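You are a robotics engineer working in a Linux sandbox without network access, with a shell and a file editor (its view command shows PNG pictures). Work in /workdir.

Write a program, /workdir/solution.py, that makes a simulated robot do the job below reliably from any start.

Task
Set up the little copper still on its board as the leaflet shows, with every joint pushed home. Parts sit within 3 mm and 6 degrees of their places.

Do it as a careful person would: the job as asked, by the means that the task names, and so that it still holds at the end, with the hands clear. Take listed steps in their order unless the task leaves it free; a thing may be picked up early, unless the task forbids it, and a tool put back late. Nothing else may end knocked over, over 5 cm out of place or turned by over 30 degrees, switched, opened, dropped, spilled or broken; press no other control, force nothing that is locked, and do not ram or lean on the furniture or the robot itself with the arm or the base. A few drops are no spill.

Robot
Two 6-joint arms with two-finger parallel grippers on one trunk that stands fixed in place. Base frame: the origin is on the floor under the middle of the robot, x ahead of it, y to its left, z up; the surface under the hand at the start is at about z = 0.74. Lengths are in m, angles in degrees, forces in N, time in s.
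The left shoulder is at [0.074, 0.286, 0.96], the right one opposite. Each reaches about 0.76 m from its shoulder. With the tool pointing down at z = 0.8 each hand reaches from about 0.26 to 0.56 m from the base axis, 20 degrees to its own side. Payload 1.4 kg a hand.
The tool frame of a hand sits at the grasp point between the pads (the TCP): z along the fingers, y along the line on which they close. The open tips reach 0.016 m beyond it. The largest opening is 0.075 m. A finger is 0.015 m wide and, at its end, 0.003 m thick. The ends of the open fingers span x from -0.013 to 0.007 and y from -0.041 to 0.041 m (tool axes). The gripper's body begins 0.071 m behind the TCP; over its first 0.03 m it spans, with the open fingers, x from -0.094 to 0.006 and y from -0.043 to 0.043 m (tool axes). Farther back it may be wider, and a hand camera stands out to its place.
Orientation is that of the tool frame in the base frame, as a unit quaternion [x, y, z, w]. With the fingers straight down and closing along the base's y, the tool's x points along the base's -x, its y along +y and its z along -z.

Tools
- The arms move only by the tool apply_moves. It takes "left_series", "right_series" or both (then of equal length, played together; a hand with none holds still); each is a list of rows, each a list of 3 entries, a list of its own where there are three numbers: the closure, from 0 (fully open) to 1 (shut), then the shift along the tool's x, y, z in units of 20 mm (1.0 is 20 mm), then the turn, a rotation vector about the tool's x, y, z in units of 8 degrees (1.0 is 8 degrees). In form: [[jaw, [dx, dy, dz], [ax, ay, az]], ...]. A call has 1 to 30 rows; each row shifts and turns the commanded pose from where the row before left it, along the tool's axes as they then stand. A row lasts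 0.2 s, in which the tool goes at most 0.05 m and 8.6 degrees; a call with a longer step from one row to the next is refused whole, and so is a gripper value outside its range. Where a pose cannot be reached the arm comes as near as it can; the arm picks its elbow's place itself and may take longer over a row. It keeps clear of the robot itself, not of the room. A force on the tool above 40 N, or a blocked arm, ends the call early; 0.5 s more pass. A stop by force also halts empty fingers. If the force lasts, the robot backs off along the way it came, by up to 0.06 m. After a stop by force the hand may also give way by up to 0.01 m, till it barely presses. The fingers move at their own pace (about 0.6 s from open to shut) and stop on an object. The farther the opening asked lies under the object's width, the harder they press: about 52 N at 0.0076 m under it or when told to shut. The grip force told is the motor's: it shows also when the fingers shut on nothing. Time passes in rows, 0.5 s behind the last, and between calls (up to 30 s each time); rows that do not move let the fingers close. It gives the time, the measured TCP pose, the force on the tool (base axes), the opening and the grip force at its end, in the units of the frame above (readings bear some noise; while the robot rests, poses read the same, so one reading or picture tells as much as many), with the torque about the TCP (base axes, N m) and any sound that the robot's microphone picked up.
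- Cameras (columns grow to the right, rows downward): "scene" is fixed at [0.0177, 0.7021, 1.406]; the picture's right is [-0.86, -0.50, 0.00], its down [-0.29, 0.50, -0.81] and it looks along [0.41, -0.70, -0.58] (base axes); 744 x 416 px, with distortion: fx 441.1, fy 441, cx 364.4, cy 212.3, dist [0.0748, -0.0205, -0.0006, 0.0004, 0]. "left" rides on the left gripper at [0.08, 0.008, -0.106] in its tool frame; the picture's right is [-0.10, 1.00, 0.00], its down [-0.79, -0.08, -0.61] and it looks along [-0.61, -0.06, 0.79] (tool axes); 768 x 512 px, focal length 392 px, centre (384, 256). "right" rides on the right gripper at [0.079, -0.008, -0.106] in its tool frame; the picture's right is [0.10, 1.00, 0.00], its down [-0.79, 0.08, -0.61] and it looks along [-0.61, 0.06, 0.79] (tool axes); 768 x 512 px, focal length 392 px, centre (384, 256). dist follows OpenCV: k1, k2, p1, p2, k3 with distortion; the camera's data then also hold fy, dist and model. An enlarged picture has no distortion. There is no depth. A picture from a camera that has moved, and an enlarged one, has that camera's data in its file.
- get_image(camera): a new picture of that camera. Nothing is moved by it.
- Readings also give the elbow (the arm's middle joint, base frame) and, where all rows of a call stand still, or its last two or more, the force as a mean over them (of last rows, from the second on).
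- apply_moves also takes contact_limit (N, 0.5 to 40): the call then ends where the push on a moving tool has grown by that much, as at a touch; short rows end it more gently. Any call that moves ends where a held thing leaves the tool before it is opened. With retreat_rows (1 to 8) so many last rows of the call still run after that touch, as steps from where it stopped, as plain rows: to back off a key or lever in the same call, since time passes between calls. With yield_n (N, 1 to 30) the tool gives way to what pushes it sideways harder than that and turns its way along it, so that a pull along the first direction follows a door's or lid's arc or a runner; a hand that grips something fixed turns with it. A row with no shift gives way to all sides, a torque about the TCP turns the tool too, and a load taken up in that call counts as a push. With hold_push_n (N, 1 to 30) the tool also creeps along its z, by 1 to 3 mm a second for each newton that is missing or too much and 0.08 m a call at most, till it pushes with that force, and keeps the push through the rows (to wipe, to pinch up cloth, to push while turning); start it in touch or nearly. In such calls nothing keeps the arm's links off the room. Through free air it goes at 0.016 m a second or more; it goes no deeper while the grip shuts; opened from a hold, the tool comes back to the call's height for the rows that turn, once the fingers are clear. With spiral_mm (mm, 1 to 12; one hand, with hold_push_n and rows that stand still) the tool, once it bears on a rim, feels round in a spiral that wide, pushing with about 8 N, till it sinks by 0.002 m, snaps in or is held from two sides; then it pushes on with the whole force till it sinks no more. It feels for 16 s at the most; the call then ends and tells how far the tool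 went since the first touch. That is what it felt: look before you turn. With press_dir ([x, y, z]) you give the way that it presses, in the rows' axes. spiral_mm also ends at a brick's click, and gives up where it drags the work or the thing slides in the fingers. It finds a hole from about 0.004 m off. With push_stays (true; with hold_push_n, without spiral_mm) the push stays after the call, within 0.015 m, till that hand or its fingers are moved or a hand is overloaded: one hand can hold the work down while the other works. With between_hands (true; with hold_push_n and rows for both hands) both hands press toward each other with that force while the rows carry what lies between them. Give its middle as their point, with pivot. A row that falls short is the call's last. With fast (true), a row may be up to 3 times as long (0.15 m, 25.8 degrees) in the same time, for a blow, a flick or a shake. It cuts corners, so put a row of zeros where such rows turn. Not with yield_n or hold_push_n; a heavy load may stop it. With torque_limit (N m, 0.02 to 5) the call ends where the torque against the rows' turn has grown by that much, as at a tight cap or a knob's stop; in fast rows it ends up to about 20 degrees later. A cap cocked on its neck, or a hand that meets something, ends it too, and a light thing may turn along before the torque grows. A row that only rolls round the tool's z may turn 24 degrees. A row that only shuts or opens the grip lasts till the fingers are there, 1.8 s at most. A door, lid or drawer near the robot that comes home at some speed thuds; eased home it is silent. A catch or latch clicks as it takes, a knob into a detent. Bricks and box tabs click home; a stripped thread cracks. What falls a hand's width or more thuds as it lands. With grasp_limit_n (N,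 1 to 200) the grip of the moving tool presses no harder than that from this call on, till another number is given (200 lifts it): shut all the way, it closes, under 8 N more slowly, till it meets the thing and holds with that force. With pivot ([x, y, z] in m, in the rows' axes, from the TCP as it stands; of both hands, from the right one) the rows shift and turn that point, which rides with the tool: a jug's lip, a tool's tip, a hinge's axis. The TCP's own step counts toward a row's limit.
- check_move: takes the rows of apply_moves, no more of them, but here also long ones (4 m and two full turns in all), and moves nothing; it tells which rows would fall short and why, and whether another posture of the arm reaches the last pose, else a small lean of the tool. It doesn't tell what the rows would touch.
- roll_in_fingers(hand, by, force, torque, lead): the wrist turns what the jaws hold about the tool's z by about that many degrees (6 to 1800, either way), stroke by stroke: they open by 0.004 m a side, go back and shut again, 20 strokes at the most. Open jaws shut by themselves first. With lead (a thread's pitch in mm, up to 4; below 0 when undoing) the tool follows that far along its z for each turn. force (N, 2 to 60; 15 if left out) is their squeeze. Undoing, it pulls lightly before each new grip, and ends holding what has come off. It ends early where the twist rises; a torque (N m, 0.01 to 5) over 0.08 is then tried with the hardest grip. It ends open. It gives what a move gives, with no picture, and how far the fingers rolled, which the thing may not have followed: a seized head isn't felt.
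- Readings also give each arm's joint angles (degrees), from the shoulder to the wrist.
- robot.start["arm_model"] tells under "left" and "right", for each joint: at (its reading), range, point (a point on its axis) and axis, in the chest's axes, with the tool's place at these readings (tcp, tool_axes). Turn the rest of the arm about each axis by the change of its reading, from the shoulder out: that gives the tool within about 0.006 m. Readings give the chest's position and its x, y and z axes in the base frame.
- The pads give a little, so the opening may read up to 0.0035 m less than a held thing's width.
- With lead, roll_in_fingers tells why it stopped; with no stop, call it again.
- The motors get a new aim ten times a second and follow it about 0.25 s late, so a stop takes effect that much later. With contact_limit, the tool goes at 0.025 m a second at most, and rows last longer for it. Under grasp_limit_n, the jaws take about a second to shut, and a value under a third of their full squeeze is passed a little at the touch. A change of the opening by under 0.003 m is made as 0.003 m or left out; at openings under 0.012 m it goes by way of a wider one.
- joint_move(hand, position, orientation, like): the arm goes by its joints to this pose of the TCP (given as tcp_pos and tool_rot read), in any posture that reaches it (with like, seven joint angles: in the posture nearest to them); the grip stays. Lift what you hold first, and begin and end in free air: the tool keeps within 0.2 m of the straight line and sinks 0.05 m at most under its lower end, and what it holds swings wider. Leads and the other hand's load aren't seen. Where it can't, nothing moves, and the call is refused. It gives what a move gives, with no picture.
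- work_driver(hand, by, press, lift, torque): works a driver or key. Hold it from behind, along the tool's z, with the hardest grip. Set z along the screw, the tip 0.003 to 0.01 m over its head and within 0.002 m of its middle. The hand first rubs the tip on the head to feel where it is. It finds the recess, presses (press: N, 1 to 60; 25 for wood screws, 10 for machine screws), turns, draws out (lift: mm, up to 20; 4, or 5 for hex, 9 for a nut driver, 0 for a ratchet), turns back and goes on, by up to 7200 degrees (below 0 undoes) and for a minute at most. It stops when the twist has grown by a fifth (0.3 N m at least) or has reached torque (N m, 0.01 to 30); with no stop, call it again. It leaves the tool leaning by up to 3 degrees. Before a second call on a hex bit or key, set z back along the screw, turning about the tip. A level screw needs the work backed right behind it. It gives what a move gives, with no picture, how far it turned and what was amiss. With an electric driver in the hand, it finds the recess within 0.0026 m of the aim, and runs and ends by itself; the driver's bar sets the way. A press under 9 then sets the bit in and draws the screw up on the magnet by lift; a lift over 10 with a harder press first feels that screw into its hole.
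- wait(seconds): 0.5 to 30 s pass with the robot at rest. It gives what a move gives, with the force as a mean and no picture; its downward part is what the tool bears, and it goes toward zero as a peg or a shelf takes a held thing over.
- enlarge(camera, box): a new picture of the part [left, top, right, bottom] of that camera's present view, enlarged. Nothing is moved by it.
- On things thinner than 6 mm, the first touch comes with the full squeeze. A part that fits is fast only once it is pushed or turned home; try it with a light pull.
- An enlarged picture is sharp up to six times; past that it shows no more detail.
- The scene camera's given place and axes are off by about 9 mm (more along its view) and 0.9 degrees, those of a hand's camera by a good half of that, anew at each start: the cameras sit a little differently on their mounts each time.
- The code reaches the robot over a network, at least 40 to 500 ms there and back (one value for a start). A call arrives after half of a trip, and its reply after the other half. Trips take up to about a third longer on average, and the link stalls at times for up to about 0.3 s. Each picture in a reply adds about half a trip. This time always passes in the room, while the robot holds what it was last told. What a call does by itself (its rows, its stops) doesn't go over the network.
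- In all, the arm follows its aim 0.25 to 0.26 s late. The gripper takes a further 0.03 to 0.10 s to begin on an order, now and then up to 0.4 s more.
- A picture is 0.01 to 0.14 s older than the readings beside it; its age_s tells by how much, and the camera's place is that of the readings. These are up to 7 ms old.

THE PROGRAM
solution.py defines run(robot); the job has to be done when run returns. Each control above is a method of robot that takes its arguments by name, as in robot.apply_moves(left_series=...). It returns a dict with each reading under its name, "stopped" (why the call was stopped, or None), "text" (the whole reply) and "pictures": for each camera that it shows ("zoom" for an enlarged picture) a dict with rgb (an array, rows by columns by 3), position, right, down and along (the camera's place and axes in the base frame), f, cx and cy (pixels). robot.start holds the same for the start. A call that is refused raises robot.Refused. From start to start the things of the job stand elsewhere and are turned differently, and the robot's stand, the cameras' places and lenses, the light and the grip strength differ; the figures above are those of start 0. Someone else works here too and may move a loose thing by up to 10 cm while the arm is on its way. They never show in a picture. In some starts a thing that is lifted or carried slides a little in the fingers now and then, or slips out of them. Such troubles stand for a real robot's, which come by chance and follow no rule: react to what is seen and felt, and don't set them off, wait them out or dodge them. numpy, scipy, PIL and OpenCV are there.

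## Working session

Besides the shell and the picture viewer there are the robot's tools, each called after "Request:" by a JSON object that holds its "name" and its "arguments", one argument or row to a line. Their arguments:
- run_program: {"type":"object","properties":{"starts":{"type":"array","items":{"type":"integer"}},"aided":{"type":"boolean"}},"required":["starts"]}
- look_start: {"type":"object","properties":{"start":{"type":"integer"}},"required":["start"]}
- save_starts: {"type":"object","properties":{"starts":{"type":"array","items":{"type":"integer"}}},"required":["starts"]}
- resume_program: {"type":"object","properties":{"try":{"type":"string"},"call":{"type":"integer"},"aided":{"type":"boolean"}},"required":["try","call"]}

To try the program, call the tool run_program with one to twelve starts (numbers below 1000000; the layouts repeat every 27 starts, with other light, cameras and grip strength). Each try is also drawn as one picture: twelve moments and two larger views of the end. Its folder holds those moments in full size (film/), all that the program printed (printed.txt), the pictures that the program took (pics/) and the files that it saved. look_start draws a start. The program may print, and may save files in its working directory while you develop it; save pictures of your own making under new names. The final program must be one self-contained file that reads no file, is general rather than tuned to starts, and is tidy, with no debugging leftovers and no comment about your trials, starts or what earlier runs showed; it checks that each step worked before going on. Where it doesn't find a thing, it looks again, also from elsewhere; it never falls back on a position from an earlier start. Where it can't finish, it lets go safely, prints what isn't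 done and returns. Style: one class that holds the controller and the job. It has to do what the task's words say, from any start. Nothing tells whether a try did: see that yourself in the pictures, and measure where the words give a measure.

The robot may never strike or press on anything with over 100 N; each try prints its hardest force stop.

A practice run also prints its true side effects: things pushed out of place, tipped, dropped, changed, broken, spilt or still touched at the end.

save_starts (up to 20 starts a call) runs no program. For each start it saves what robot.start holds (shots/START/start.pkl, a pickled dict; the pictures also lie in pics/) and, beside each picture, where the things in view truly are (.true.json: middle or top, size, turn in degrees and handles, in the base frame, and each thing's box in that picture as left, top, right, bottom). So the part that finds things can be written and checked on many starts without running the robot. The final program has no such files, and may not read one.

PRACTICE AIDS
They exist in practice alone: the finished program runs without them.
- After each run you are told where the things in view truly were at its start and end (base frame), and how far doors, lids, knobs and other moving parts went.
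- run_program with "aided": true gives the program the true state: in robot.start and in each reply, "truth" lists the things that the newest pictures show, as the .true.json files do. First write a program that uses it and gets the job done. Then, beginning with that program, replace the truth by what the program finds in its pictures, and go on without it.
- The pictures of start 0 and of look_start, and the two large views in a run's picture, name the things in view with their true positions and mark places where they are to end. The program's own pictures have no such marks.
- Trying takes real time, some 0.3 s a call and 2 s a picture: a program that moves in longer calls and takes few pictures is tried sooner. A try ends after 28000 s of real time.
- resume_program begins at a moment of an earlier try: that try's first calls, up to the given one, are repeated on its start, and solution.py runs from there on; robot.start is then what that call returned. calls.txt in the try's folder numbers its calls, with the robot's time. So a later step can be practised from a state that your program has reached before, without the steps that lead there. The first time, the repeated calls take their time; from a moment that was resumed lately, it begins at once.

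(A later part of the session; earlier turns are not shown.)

```bash
cd /workdir && sed -n 1860,1968p solution.py && sed -n 2180,2370p solution.py && sed -n 2483,2600p solution.py
```

```text
        self.travel(arm, tool)
        return [altered(view, carrier=body(arm.tool.pose), slack=arm.tool.cov + spread(0.3 * MM, 0.08 * DEG))
                for view in self.look([arm], focus)[0]]

    def refind(self, name):
        """Finds a thing that is lost or missing; meanwhile the hands keep high, since it may lie anywhere.

        If it has not moved at all, it only shows faintly, and less is asked of its edges from then on.
        """
        self.searching = True
        try:
            for arm in self.arms.values():
                self.rise(arm)
            finds = [find for find in self.look_round(name) if find.support > 0.4]
        finally:
            self.searching = False
        if not finds:
            raise Trouble(NOT_SEEN.format(name))
        old, find = self.things.get(name), best_of(finds)
        if old and old.parent is None and norm(difference(old.pose, find.pose)[:3]) < 8 * MM:
            self.clarity[name] *= 0.7
        self.note(find)

    def look_round(self, name):
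        """Looks for a thing round its last place first, then farther and farther off. Gives the finds examined."""
        spots = np.array([(x, y, TABLE_Z + 0.01) for x in np.arange(0.17, 0.8, 0.03)
                          for y in np.arange(-0.66, 0.67, 0.03)])
        hope, views, examined = np.full(len(spots), 0.015), [], []
        if name in self.things:
            hope += np.exp(-np.square(norm((spots - self.things[name].pose[:3, 3])[:, :2]) / 0.11))
        for count in range(1, 17):
            point = spots[(np.exp(-np.square(norm(spots[:, None] - spots) / 0.08)) @ hope).argmax()]
            new = self.new_views(point, (0.26, 0.5),
                                 lambda view: self.shown_spots(view, spots) @ hope / hope.sum(), views)
            hope *= 1 - 0.55 * (self.shown_spots(new[0], spots) if new else norm(spots - point) < 0.1)
            views += new
            if len(views) > 2 and (count < 6 or count % 2 == 0):
                tried = [(find.name, find.pose) for find in examined]
                finds = [find for find in self.seek(name, views, count < 6)
                         if not overlaps(name, find.pose, tried, 2 * MM)]
                examined += [self.examine(best_of(finds))] if finds else []
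                if examined and examined[-1].support > 0.52:
                    break
        return examined

    def beside(self, name):
        """The known things, but for those that a thing carries and takes along."""
        return self.known({"board": self.seated, "pipe holder": ["neck"]}.get(name, ()))

    def likely(self, finds, known):
        """The finds that show fairly well and lie on their seats or where nothing else does."""
        others = [(name, thing.pose) for name, thing in known.items() if name != "pipe holder"]
        return [find for find in finds if find.support > 0.3 and height_of(find.name, find.pose) > -6 * MM
                and (norm(self.off_seat(find.name, find.pose)[:3]) < 5 * MM
                     or not overlaps(find.name, find.pose, others))]

    def seek(self, name, views, thorough):
        """Tries a thing in its old place, on its seat and all over the table; if thorough, also on things near by."""
        known = self.beside(name)
        finds = search(views, [(name, rest) for rest in resting_poses(name)], known)
        if name in PARTS and finds:
            finds += hunt_fallen(views, name, middle_of(name, best_of(finds).pose), 0.016, known)
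        if name in self.things:
            finds.append(try_place(views, name, self.things[name].pose, known, LOOSE_DOUBT if name in PARTS else None))
        if name == "neck" and "pipe holder" in known:
            finds.append(self.in_holder(views))
        if self.has_base(name):
            finds.append(self.on_seat(name, views))
        if thorough and name in PARTS and name in self.things and max(find.support for find in finds) < 0.6:
            finds += hunt_fallen(views, name, middle_of(name, self.things[name].pose), 0.072, known)
        return self.likely(finds, known)

    def examine(self, find):
        """Looks closely at a find from three sides. Gives what fits best there."""
        name, views, middle = find.name, [], middle_of(find.name, find.pose)
        points = middle + (shape_of(name).radius + 0.01) * BALL
        for _ in range(3):
            views += self.new_views(middle, (0.22, 0.42),
                                    lambda view: self.shown_share(view, name, find.pose), views, points)
        known = self.beside(name)
        wide = [view for view in views if view.f < 1.2 * self.arms["left"].focal]
        finds = [try_place(wide, name, find.pose, known, find.doubt)]
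        if name in PARTS:
            finds += hunt_fallen(wide, name, middle, 0.02, known)
        finds = [try_place(views, name, other.pose, known, other.doubt, 6) for other in finds]
        return best_of(self.likely(finds, known) or [altered(find, support=0.0)])

    def has_base(self, name):
        return name in PARTS and set(bases_of(name)) <= {"board", *self.seated}

    def off_seat(self, name, frame):
        """The step from a part's seat to a pose of it; a long one if the seat is not there yet."""
        return difference(frame, self.aligned(name, frame)) if self.has_base(name) else np.ones(6)

    def note(self, find):
        """Records where a thing was found: home on its base, askew on it, in its holder or lying loose."""
        name, frame = find.name, find.pose
        off, holder = self.off_seat(name, frame), self.known().get("pipe holder")
        if norm(off[:2]) < 0.02 and -5 * MM < off[2] < PARTS[name].over:
            doubt = spread(0.5 * MM, 0.3 * DEG) if is_home(off) else SEAT_DOUBT
            self.put_on_record(name, body(frame, doubt, self.things[PARTS[name].base]))
            self.seated += [name] * (is_home(off) and name not in self.seated)
        elif name == "neck" and holder and is_home(difference(frame, holder.pose @ NECK_IN_HOLDER) / 2.5):
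            self.put_in_holder()
        else:
            self.put_on_record(name, on_table(levelled(name, frame), 3 * MM, 3 * DEG))

    # ------------------------------------------------------------ choosing grasps


    # ------------------------------------------------------------ taking and putting

    def shed(self, arm):
        """Lets go, as low as the hand can get, of a part that the shutting fingers have caught as it slipped."""
        tools = shifted(arm.tool.pose, np.outer(np.arange(0, -0.25, -0.005), UP))
        _, q, room = order_for(arm, tools)
        free = np.cumprod((room > 0) & (self.gaps(arm, q, tools, arm.width, self.around(arm)) > 5 * MM))
        self.slide(arm, tools[max(free.sum() - 1, 0)], 0.004, touch=6)
        self.open_to(arm, open_width(arm.width))

    def draw_back(self, arm):
        """Draws a hand out from among the things: straight up with a part, else the freest way."""
        arm.command, arm.bears = arm.reading, False
        if arm.jaw == 1 and arm.width > SHUT and not arm.holds:
            self.shed(arm)
        tool = arm.tool.pose
        direction = UP if arm.holds else self.way_in(arm, tool, arm.width, self.around(arm))[1]
        lengths = np.arange(0, PARTS[arm.holds].over + 0.011 if arm.holds else APPROACH + 0.011, 0.005)
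        tools = shifted(tool, np.outer(lengths, direction))
        gaps = self.gaps(arm, order_for(arm, tools)[1], tools, arm.width, self.around(arm), self.load_of(arm))
        if (best := np.minimum(gaps, 0.022).argmax()) > 0:
            self.slide(arm, tools[best], 0.008)

    def rise(self, arm):
        """Lifts a hand straight up, as far as it is free to go, out of the spaces in which things may lie unseen."""
        heights, load = np.arange(0, 0.2, 0.01), self.load_of(arm)
        tools = shifted(arm.tool.pose, np.outer(heights, UP))
        _, q, room = order_for(arm, tools)
        gaps, risks = (self.gaps(arm, q, tools, arm.width, things, load)
                       for things in (self.obstacles(), self.hazards()))
        gaps = np.minimum(gaps, self.gaps_to_other(arm, q, tools))
        free = (room > 2 * DEG) & stays_bent(q, q[:1]) & (gaps > min(gaps[0], 0.01) - MM)
        free = np.cumprod(free | (heights == 0)) > 0
        if (best := np.where(free, np.minimum(risks + 0.01 * heights, 0.01), -1).argmax()) > 0:
            self.slide(arm, tools[best])

    def sight_part(self, arm, name):
        """Looks at a part that is about to be taken, and makes sure that it is still there."""
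        thing = self.things[name]
        if thing.parent is None:
            thing.prior = table_doubt(thing.mean, 3 * MM, 3 * DEG)
        length, share = backing(self.look([arm])[1], name)
        if name in self.lost or (length > 100 and thing.parent is not None and share < 0.25):
            self.lose(name)
            raise Trouble(f"the {name} is not where it was")
        return thing.pose

    def take(self, name, plan):
        """Brings the open fingers round a part, by sight, and shuts them."""
        arm, thing, grasp = plan.arm, self.things[name], plan.grasp
        thing.pose, thing.mean = thing.pose @ plan.twin, thing.mean @ plan.twin
        tool = thing.pose @ grasp.frame
        direction = self.way_in(arm, tool, open_width(grasp.width), self.around(arm))[1]
        self.set_empty(arm, open_width(grasp.width))
        with self.trying(arm, name, tool):
            self.travel(arm, shifted(tool, APPROACH * direction))
            near = shifted(self.sight_part(arm, name) @ grasp.frame, 0.018 * direction)
            self.slide(arm, near, touch=12)
            self.settle(arm, near, 1.0 * MM)
            tool = self.sight_part(arm, name) @ grasp.frame
            for _ in range(3):
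                self.slide(arm, tool, 0.005, touch=8)
                if norm(difference(tool, arm.tool.pose)[:3]) < 3 * MM:
                    break
                arm.command = arm.reading
            else:
                raise Trouble(f"the fingers met something on their way to the {name}")
            self.settle(arm, tool, 0.8 * MM)
            self.grip(arm, name, grasp)

    def pick(self, name, plan):
        """Takes a part and lifts it. If it then hangs by the very tips, it is put down to be taken anew."""
        arm, thing, lift = plan.arm, self.things[name], self.lift_for(name)
        self.park(self.other(arm))
        self.worker = arm
        self.take(name, plan)
        self.slide(arm, shifted(arm.tool.pose, lift), 0.008)
        self.look([arm])
        meant, middle = (apply(frame, plan.grasp.middle[None])[0]
                         for frame in (inverse(plan.grasp.frame), self.things[name].mean))
        insecure = norm(middle - meant) > 3 * MM and (middle[2] > 13.5 * MM or middle[0] > 3.5 * MM)
        if insecure and thing.parent is None and self.retaken.count(name) < 2:
            self.retaken.append(name)
            if plan.cost < GOOD_ENOUGH:
                self.put_down(arm, thing.pose)
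            else:
                self.set_aside(arm)
            raise Trouble(f"the {name} has slid in the fingers")

    def pass_on(self, arm, plan):
        """Holds a part out in the air for the other hand to take it, and lets go of it."""
        name, held, taker = arm.holds, self.things[arm.holds], self.other(arm)
        self.travel(arm, self.tool_at(arm, plan.goal))
        self.look([arm])
        arm.holds, self.things[name] = None, body(held.pose, spread(6 * MM, 3 * DEG), body(np.eye(4)))
        try:
            self.take(name, plan.onward)
        finally:
            if not taker.holds:
                arm.holds, self.things[name] = name, held
                self.lost.discard(name)
        self.worker = taker
        self.open_and_leave(arm)
        self.look([taker])

    @contextmanager
    def trying(self, arm, name, tool):
        """Notes the tool's pose as one to avoid if the step fails while the part is still at hand."""
        try:
            yield
        except Trouble:
            if name not in self.lost:
                arm.failures.append(tool)
            raise

    def grip(self, arm, name, grasp):
        """Shuts the fingers on a part, which from then on rides with the tool."""
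        self.open_to(arm, 0.0, grasp_limit_n=grasp.force)
        self.call("wait", seconds=0.5)
        if not max(grasp.width - 4.5 * MM, 0.3 * grasp.width) < arm.width < grasp.width + 4 * MM:
            self.open_to(arm, open_width(grasp.width))
            raise Trouble(f"the fingers did not close on the {name} as they should")
        held = self.things[name] = body(self.things[name].pose, GRIP_DOUBT, arm.tool)
        held.mean[1, 3] -= apply(held.mean, grasp.middle[None])[0, 1]
        arm.holds, arm.grasp, arm.held_width, arm.spell = name, grasp, arm.width, arm.spell + 1

    def tool_at(self, arm, goal, height=0.0):
        """The tool's pose that has the held part at a height over the goal."""
        return shifted(goal, height * UP) @ inverse(self.things[arm.holds].mean)

    def height_over(self, arm, goal):
        return self.things[arm.holds].pose[2, 3] - goal[2, 3]

    def lower(self, arm, goal):
        """Lowers the held part straight down to the goal's height, or till it bears on something."""
        for _ in range(3):
            drop = self.height_over(arm, goal) + 2 * MM
            if drop < 3.5 * MM or not self.slide(arm, shifted(arm.tool.pose, -drop * UP), 0.003, touch=8):
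                break

    def press(self, arm):
        """Pushes the held part down, in steps that take back what the soft arm yields sideways, and eases off again."""
        rest = arm.reading
        for _ in range(3):
            deeper = nudged(arm.command,
                            difference(rest, arm.reading) * (1, 1, 0, 1, 1, 1) - np.r_[1.5 * MM * UP, 0, 0, 0])
            self.play(arm, np.array([arm.command, deeper, deeper]))
        for _ in range(2):
            self.play(arm, np.array([arm.command, arm.reading, arm.reading]))

    def open_and_leave(self, arm):
        arm.holds, arm.bears, arm.spell = None, False, arm.spell + 1
        self.open_to(arm, release_width(arm.grasp.width))
        direction = self.way_in(arm, arm.tool.pose, arm.width, self.around(arm))[1]
        if self.slide(arm, shifted(arm.tool.pose, APPROACH * direction), 0.008):
            self.draw_back(arm)

    def let_go(self, arm, thing):
        """Draws the hand away from the part that it holds, which is now thing."""
        self.things[arm.holds] = thing
        self.open_and_leave(arm)

    def put_down(self, arm, goal):
        """Sets the held part on the table."""
        name = arm.holds
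        with self.trying(arm, name, self.tool_at(arm, goal)):
            self.travel(arm, self.tool_at(arm, goal, LIFT))
            self.look([arm])
            self.travel(arm, self.tool_at(arm, goal, LIFT))
        self.lower(arm, goal)
        self.let_go(arm, on_table(grounded(name, goal), 4 * MM, 4 * DEG))
        self.look([arm])

    def set_aside(self, arm):
        """Puts a held part on the table: so that it rests there if that can be done, else leaning as it does now."""
        name, thing = arm.holds, self.things[arm.holds]
        frames = pose(rot(2, np.arange(0, 360, 30) * DEG)) @ thing.pose
        goals = np.array([grounded(name, shifted(frame, spot - middle_of(name, frame)))
                          for spot in self.free_spots(name) for frame in frames])
        _, q, room = order_for(arm, goals @ inverse(thing.mean))
        handiest = np.argsort(strain(q, room) + 0.3 * norm(q - arm.q))[:24:3]
        self.make_room(arm)
        for goal in ([plan.goal] if (plan := self.plan(name, aside=True)) else []) + list(goals[handiest]):
            if arm.holds:
                self.attempt(self.put_down, arm, goal)

    # ------------------------------------------------------------ seating

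    def aligned(self, name, goal):
        """Of the poses that seat a part, the one nearest to goal."""
    # ------------------------------------------------------------ the job

    def next_part(self):
        return next((name for name in PARTS if name not in self.seated), None)

    def trace(self, name):
        """Looks once for a thing that is not needed now but may lie in the way; if it does not show, forgets it."""
        self.attempt(self.refind, name)
        if name in self.lost:
            self.lost.remove(name)
            del self.things[name]

    def advance(self, name):
        """Takes the next step with a part: finds it, or takes it to its place or to a stop on the way there."""
        if "board" not in self.known():
            return self.refind("board")
        if not self.holder():
            if name not in self.known():
                return self.refind(name)
            if self.lost:
                return self.trace(min(self.lost))
            plan = self.plan(name, aside=name in self.barred)
            if plan is None:
                self.lose(name)
                raise Trouble(f"no grasp takes the {name} to its place")
            self.pick(name, plan)
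        self.make_room(arm := self.holder())
        if not arm.holds:
            raise Trouble(f"the {name} slipped out of the {arm.hand} hand")
        plan = self.plan(name) if arm.holds == name and name not in self.barred else None
        if plan is None:
            self.barred = [other for other in self.barred if other != name]
            return self.set_aside(arm)
        if plan.to == "seat":
            return self.seat(arm, name, plan.goal)
        return self.pass_on(arm, plan) if plan.to == "hand" else self.put_down(arm, plan.goal)

    def attempt(self, step, *arguments):
        """Runs a step. Gives what went wrong, or None."""
        try:
            step(*arguments)
        except (Trouble, self.robot.Refused, np.linalg.LinAlgError) as trouble:
            return str(trouble)
        return None

    def recover(self, again):
        """Gets the hands clear after a trouble; if it is the same trouble again, the empty ones go out of the way."""
        self.call("wait", seconds=1)
        for arm in sorted(self.arms.values(), key=lambda arm: bool(arm.holds)):
            self.attempt(self.draw_back, arm)
            if again and not arm.holds:
                self.attempt(self.park, arm)

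    def assemble(self):
        """Keeps at the first part that is not home till all are; the barred ones are brought near beforehand."""
        steps, troubles = [], [None]
        while name := next(iter(self.barred), self.next_part()):
            if name not in steps:
                for arm in self.arms.values():
                    arm.failures.clear()
            steps.append(name)
            if steps.count(name) > TRIES or troubles.count(NOT_SEEN.format(name)) > 1:
                raise Trouble(troubles[-1] or f"the {name} could not be taken in a way that fits its place")
            if trouble := self.attempt(self.advance, name):
                self.recover(trouble == troubles[-1])
                troubles.append(trouble)

    def inspect(self):
        """Looks at the whole still from both sides, and makes sure that the parts which show are still home."""
        points = np.vstack([apply(self.things[name].pose, shape_of(name).coarse) for name in PARTS])
        for arm in self.arms.values():
            self.set_empty(arm, 0.0)
            tool = self.vantage(arm, points.mean(0), (10, 35), (0.3, 0.45), lambda view: sum(
                self.shown_share(view, name, self.things[name].pose) for name in PARTS), 10)
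            if tool is not None:
                self.attempt(self.travel, arm, tool)
        support = self.look(list(self.arms.values()), points)[1]
        for name in PARTS:
            length, share = backing(support, name)
            if length > 600 and share < 0.3:
                self.seated.remove(name)

    def build(self):
        self.find_things(self.survey())
        for name in [*PARTS, *FIXTURES]:
            if name not in self.known():
                self.trace(name)
        self.barred = self.barred_parts()
        self.assemble()
        self.inspect()

    def work(self):
        trouble = self.attempt(self.build)
        if self.holder():
            self.set_aside(self.holder())
        if arm := self.holder():
            self.attempt(self.lower, arm, standing(0, 0))
            self.attempt(self.open_and_leave, arm)
        for arm in self.arms.values():
            self.attempt(self.park, arm)
        missing = [name for name in PARTS if name not in self.seated]
        if missing:
            print(f"Not done: {', '.join(missing)} not in place" + (f" ({trouble})." if trouble else "."))
        else:
            print("The still is set up." + (f" The last look failed: {trouble}." if trouble else ""))


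def run(robot):
    StillBuilder(robot).work()
```

```bash
cd /workdir && python3 dev/t_pics.py 047_start8024 44-78 && cp /tmp/pics.png /tmp/p8024.png; python3 dev/t_pics.py 047_start8026 216-252 && cp /tmp/pics.png /tmp/p8026.png; python3 dev/t_pics.py 047_start8029 107-142 && cp /tmp/pics.png /tmp/p8029c.png; for s in 8021 8022 8023 8024 8025 8026 8027 8028 8029 8030; do echo -n "$s: "; grep wait runs/047_start$s/calls.txt | awk '{printf "%s ",$1}'; tail -1 runs/047_start$s/calls.txt; done
```

```text
[44, 46, 48, 50, 53, 58, 61, 64, 67, 68, 71, 72, 75, 76]
[216, 220, 221, 225, 230, 233, 236, 239, 240, 243, 244, 247, 248, 251]
[109, 110, 111, 112, 116, 121, 124, 127, 130, 131, 134, 135, 139, 140]
8021: 63 129 196 249 307 365 446 502 564 633 650 717 781 1387.5 s apply_moves
8022: 59 146 200 262 336 346 359 418 476 530 594 659 711 781 1160.2 s apply_moves
8023: 61 118 179 238 304 364 424 478 536 596 656 718 1039.4 s apply_moves
8024: 54 88 141 203 258 311 366 423 488 548 602 655 711 1143.3 s apply_moves
8025: 62 139 198 260 323 430 494 563 625 685 751 799 856 1233.6 s apply_moves
8026: 65 123 226 259 323 385 443 511 564 632 695 778 839 1441.4 s apply_moves
8027: 60 128 180 245 303 370 448 511 575 647 713 773 1097.2 s apply_moves
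8028: 60 129 201 275 334 401 460 517 581 641 709 766 1153.6 s apply_moves
8029: 63 117 156 216 282 340 413 474 530 596 664 754 785 848 907 1489.2 s apply_moves
8030: 61 119 180 233 294 350 415 472 533 589 608 671 725 1323.2 s apply_moves
```

View /tmp/p8024.png

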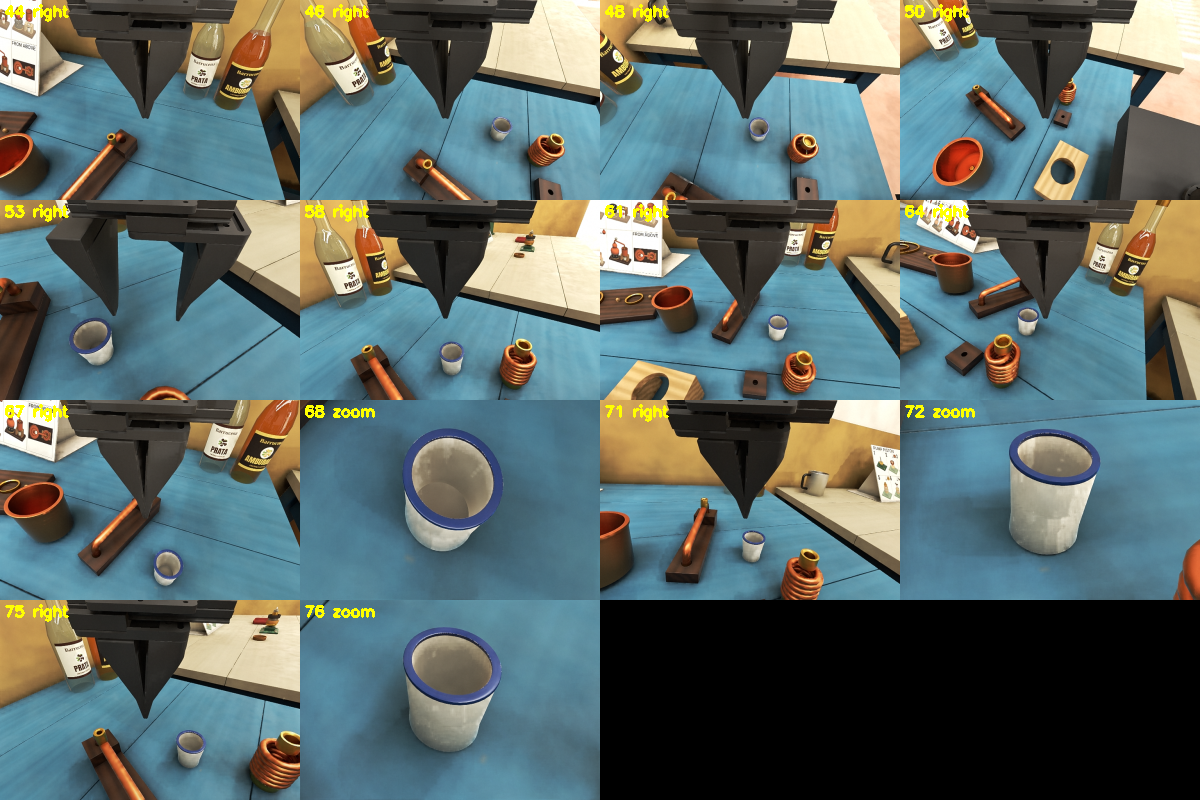

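View /tmp/p8026.png

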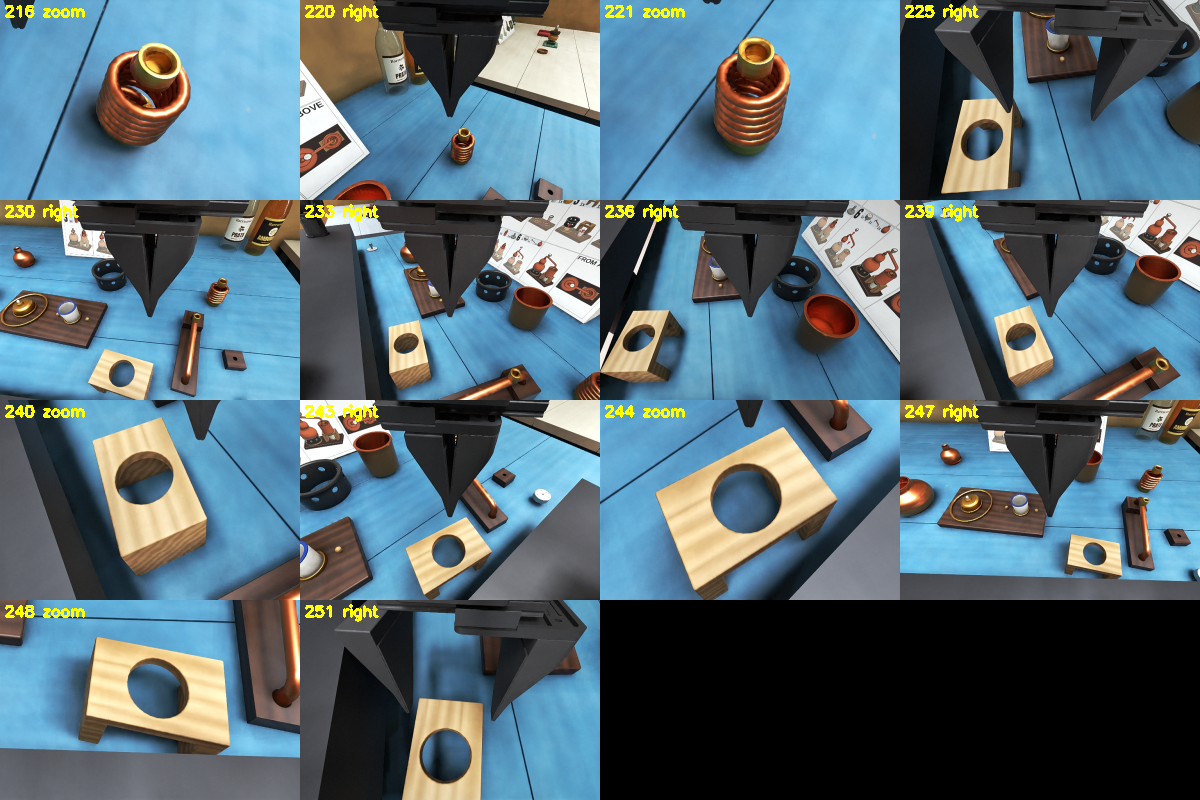

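View /tmp/p8029c.png

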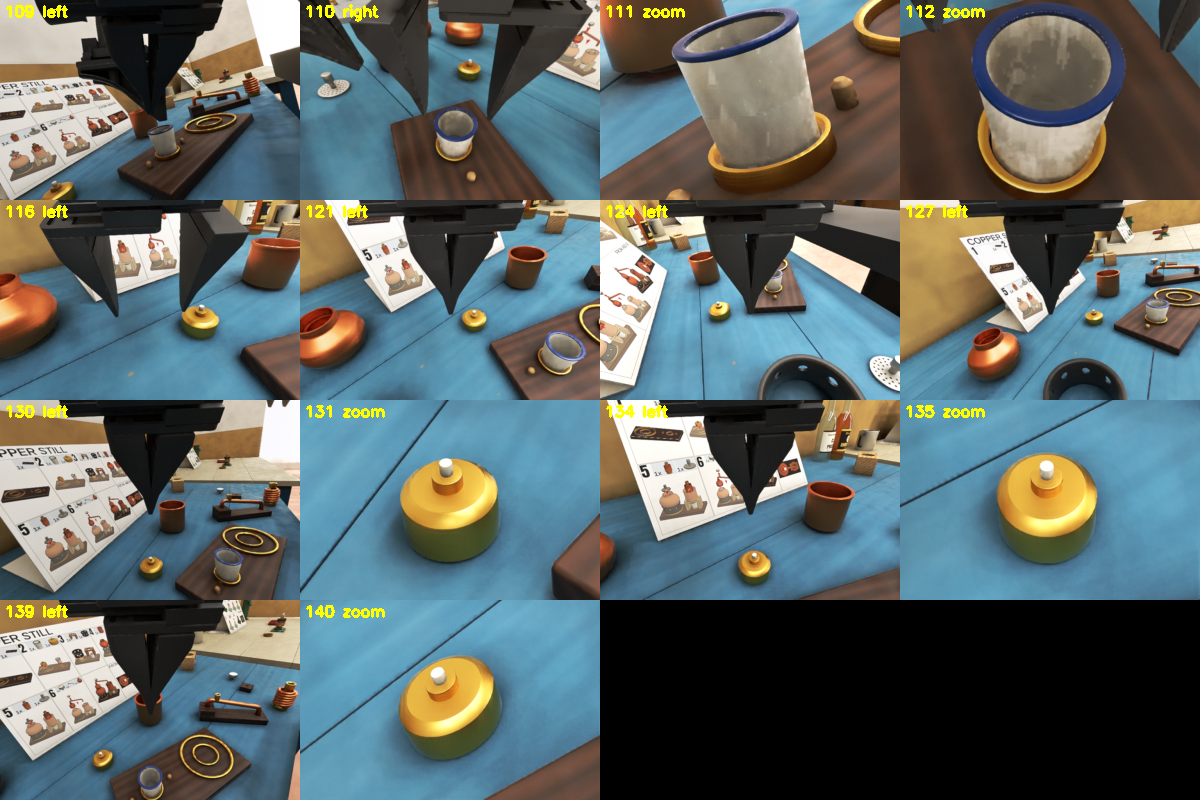

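```bash
cd /workdir && python3 dev/t_pics.py 047_start8021 624-662 && cp /tmp/pics.png /tmp/p8021.png; python3 dev/t_pics.py 047_start8030 580-620 && cp /tmp/pics.png /tmp/p8030.png; python3 dev/t_pics.py 047_start8025 742-806 && cp /tmp/pics.png /tmp/p8025.png; python3 dev/t_pics.py 047_start8026 160-216 && cp /tmp/pics.png /tmp/p8026b.png
```

```text
[624, 627, 635, 639, 643, 645, 653]
[583, 591, 595, 600, 602, 611, 620]
[745, 753, 757, 763, 767, 770, 774, 777, 778, 782, 783, 786, 787, 790, 793, 801]
[165, 166, 167, 168, 171, 172, 173, 174, 180, 184, 187, 190, 191, 194, 195, 198, 199, 202, 205, 208, 211, 212, 215, 216]
```

View /tmp/p8021.png

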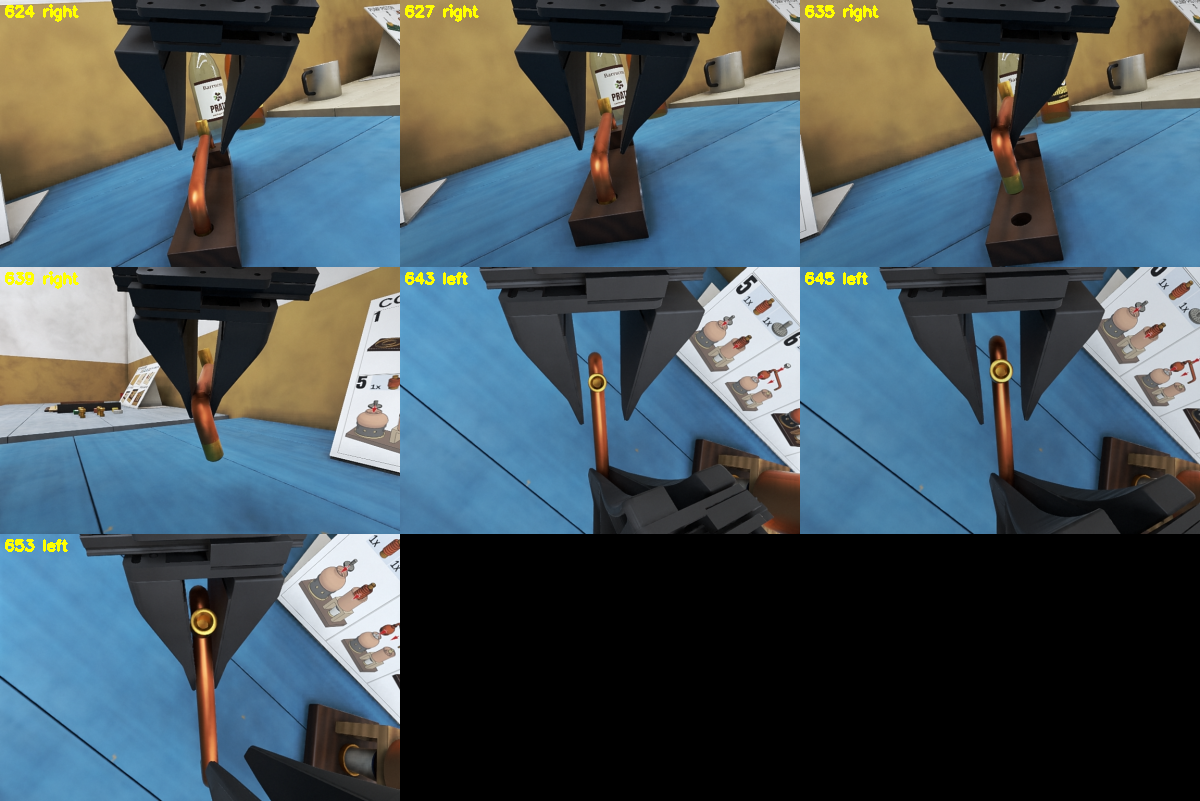

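View /tmp/p8030.png

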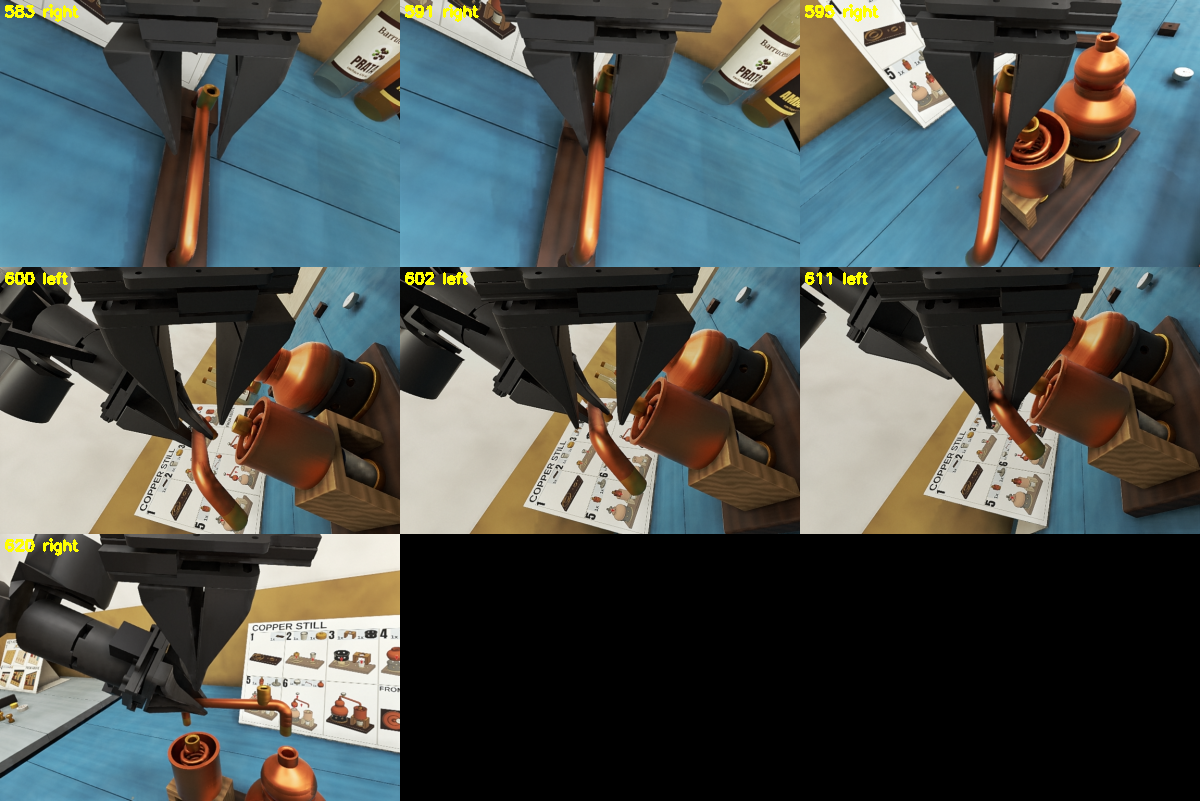

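View /tmp/p8025.png

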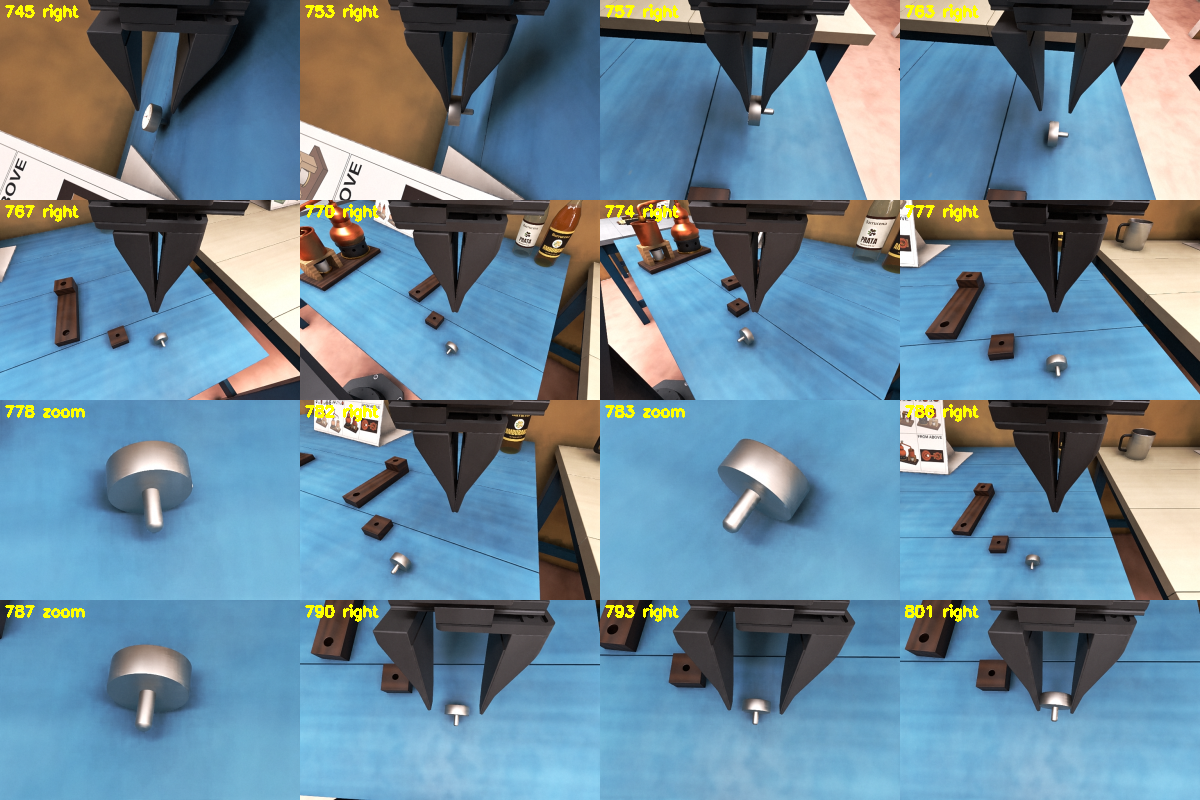

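```bash
cd /workdir && python3 dev/t_pics.py 047_start8025 1-52 && cp /tmp/pics.png /tmp/p8025a.png; python3 dev/t_pics.py 047_start8025 700-746 && cp /tmp/pics.png /tmp/p8025b.png; ls runs/047_start8025/pics | head -5; ls runs/047_start8025/film; sed -n 715,752p runs/047_start8025/calls.txt
```

```text
[2, 5, 7, 9, 11, 13, 15, 17, 19, 21, 23, 25, 27, 30, 32, 34, 36, 38, 40, 42, 44, 46, 48, 50]
[700, 708, 709, 710, 711, 726, 727, 728, 729, 732, 733, 734, 735, 739, 745]
000_left.json
000_left.png
000_right.json
000_right.png
000_scene.json
00_0s.png
01_43s.png
02_69s.png
03_138s.png
04_203s.png
05_292s.png
06_365s.png
07_518s.png
08_711s.png
09_936s.png
10_1039s.png
11_1234s.png
715 989.9 s apply_moves
716 991.1 s apply_moves
717 993.4 s apply_moves
718 994.4 s apply_moves
719 995.4 s apply_moves
720 996.4 s apply_moves
721 997.4 s apply_moves
722 998.4 s apply_moves
723 999.6 s apply_moves
724 1000.8 s apply_moves
725 1002.0 s apply_moves
726 1002.1 s get_image
727 1002.3 s get_image
728 1002.7 s enlarge
729 1002.8 s enlarge
730 1004.5 s apply_moves
731 1007.0 s apply_moves
732 1007.1 s get_image
733 1007.2 s get_image
734 1007.6 s enlarge
735 1007.7 s enlarge
736 1017.7 s apply_moves
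737 1018.5 s apply_moves
738 1024.2 s apply_moves
739 1024.3 s get_image
740 1026.2 s apply_moves
741 1027.4 s apply_moves
742 1028.7 s apply_moves
743 1030.0 s apply_moves
744 1031.3 s apply_moves
745 1031.4 s get_image
746 1033.6 s apply_moves
747 1034.8 s apply_moves
748 1036.0 s apply_moves
749 1037.2 s apply_moves
750 1038.2 s apply_moves
751 1039.3 s wait
752 1041.3 s apply_moves
```

View /tmp/p8025a.png

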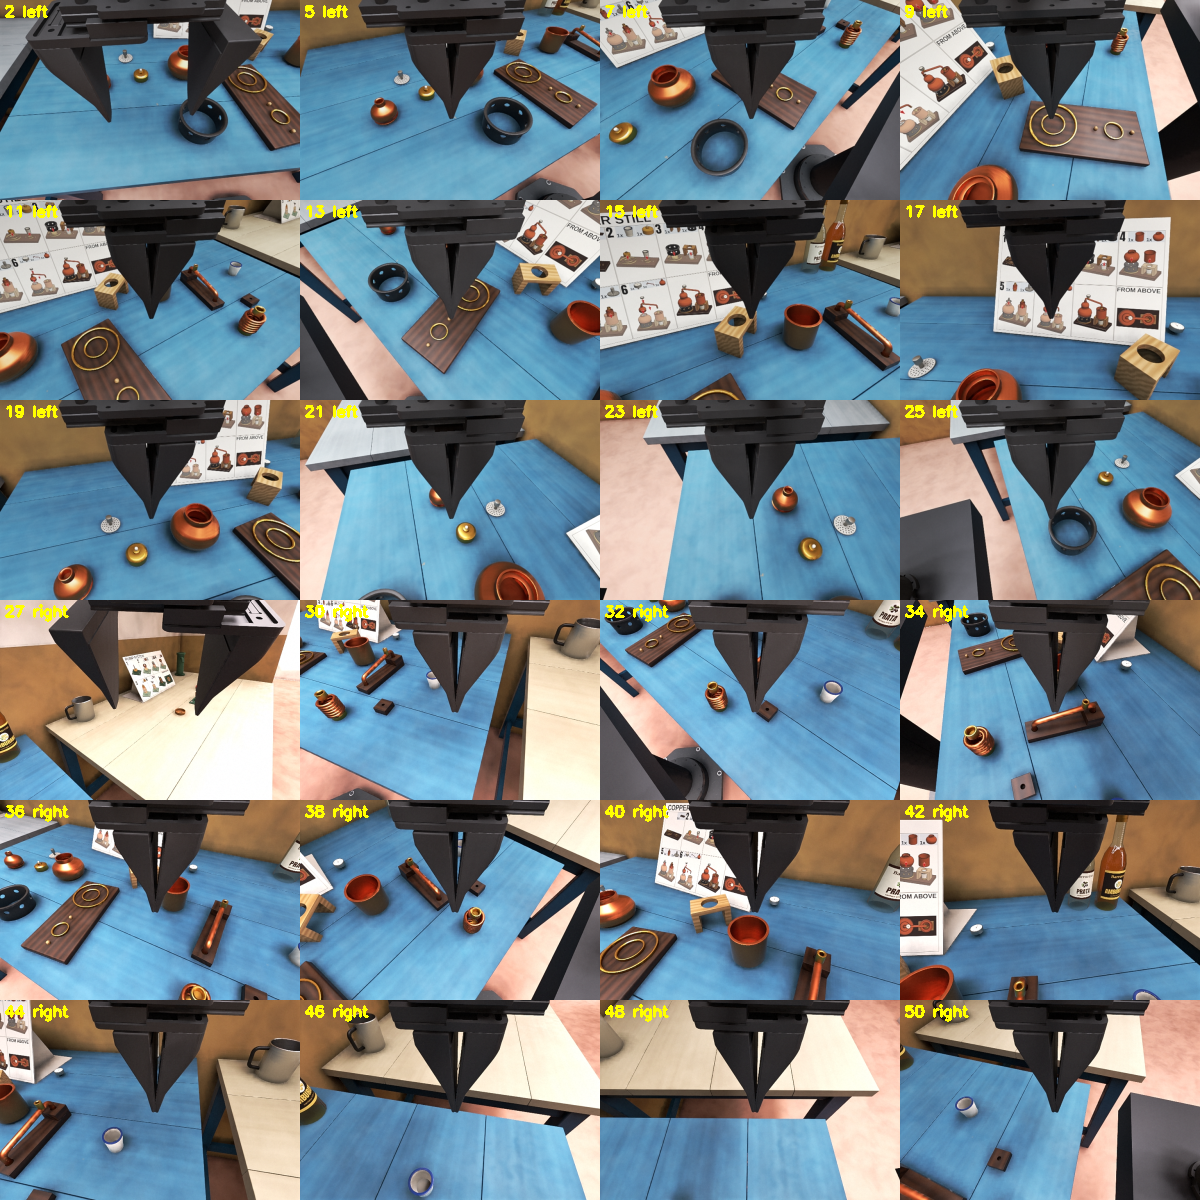

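View /workdir/runs/047_start8025/film.png

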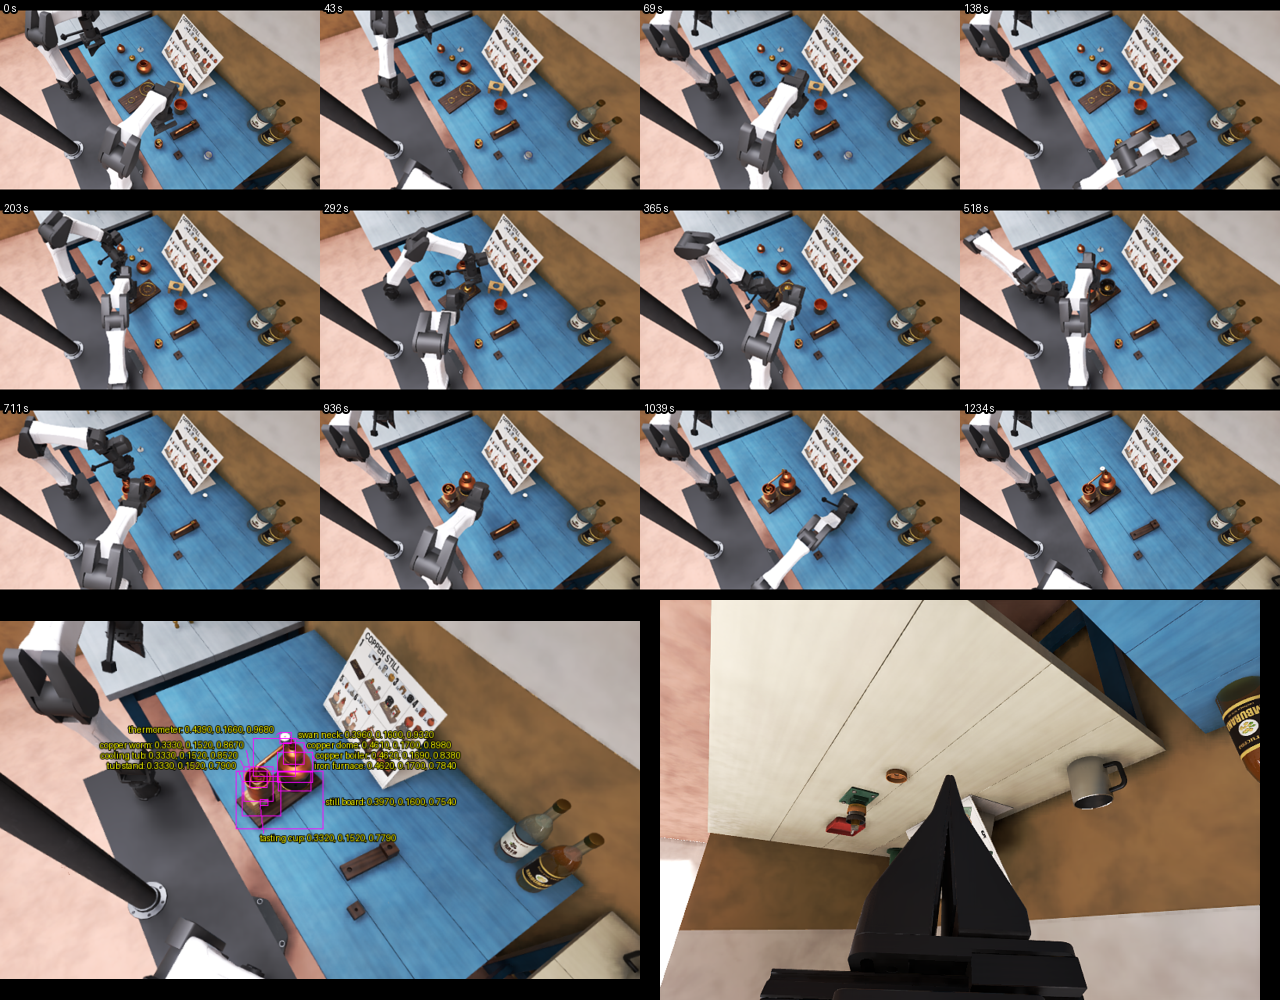

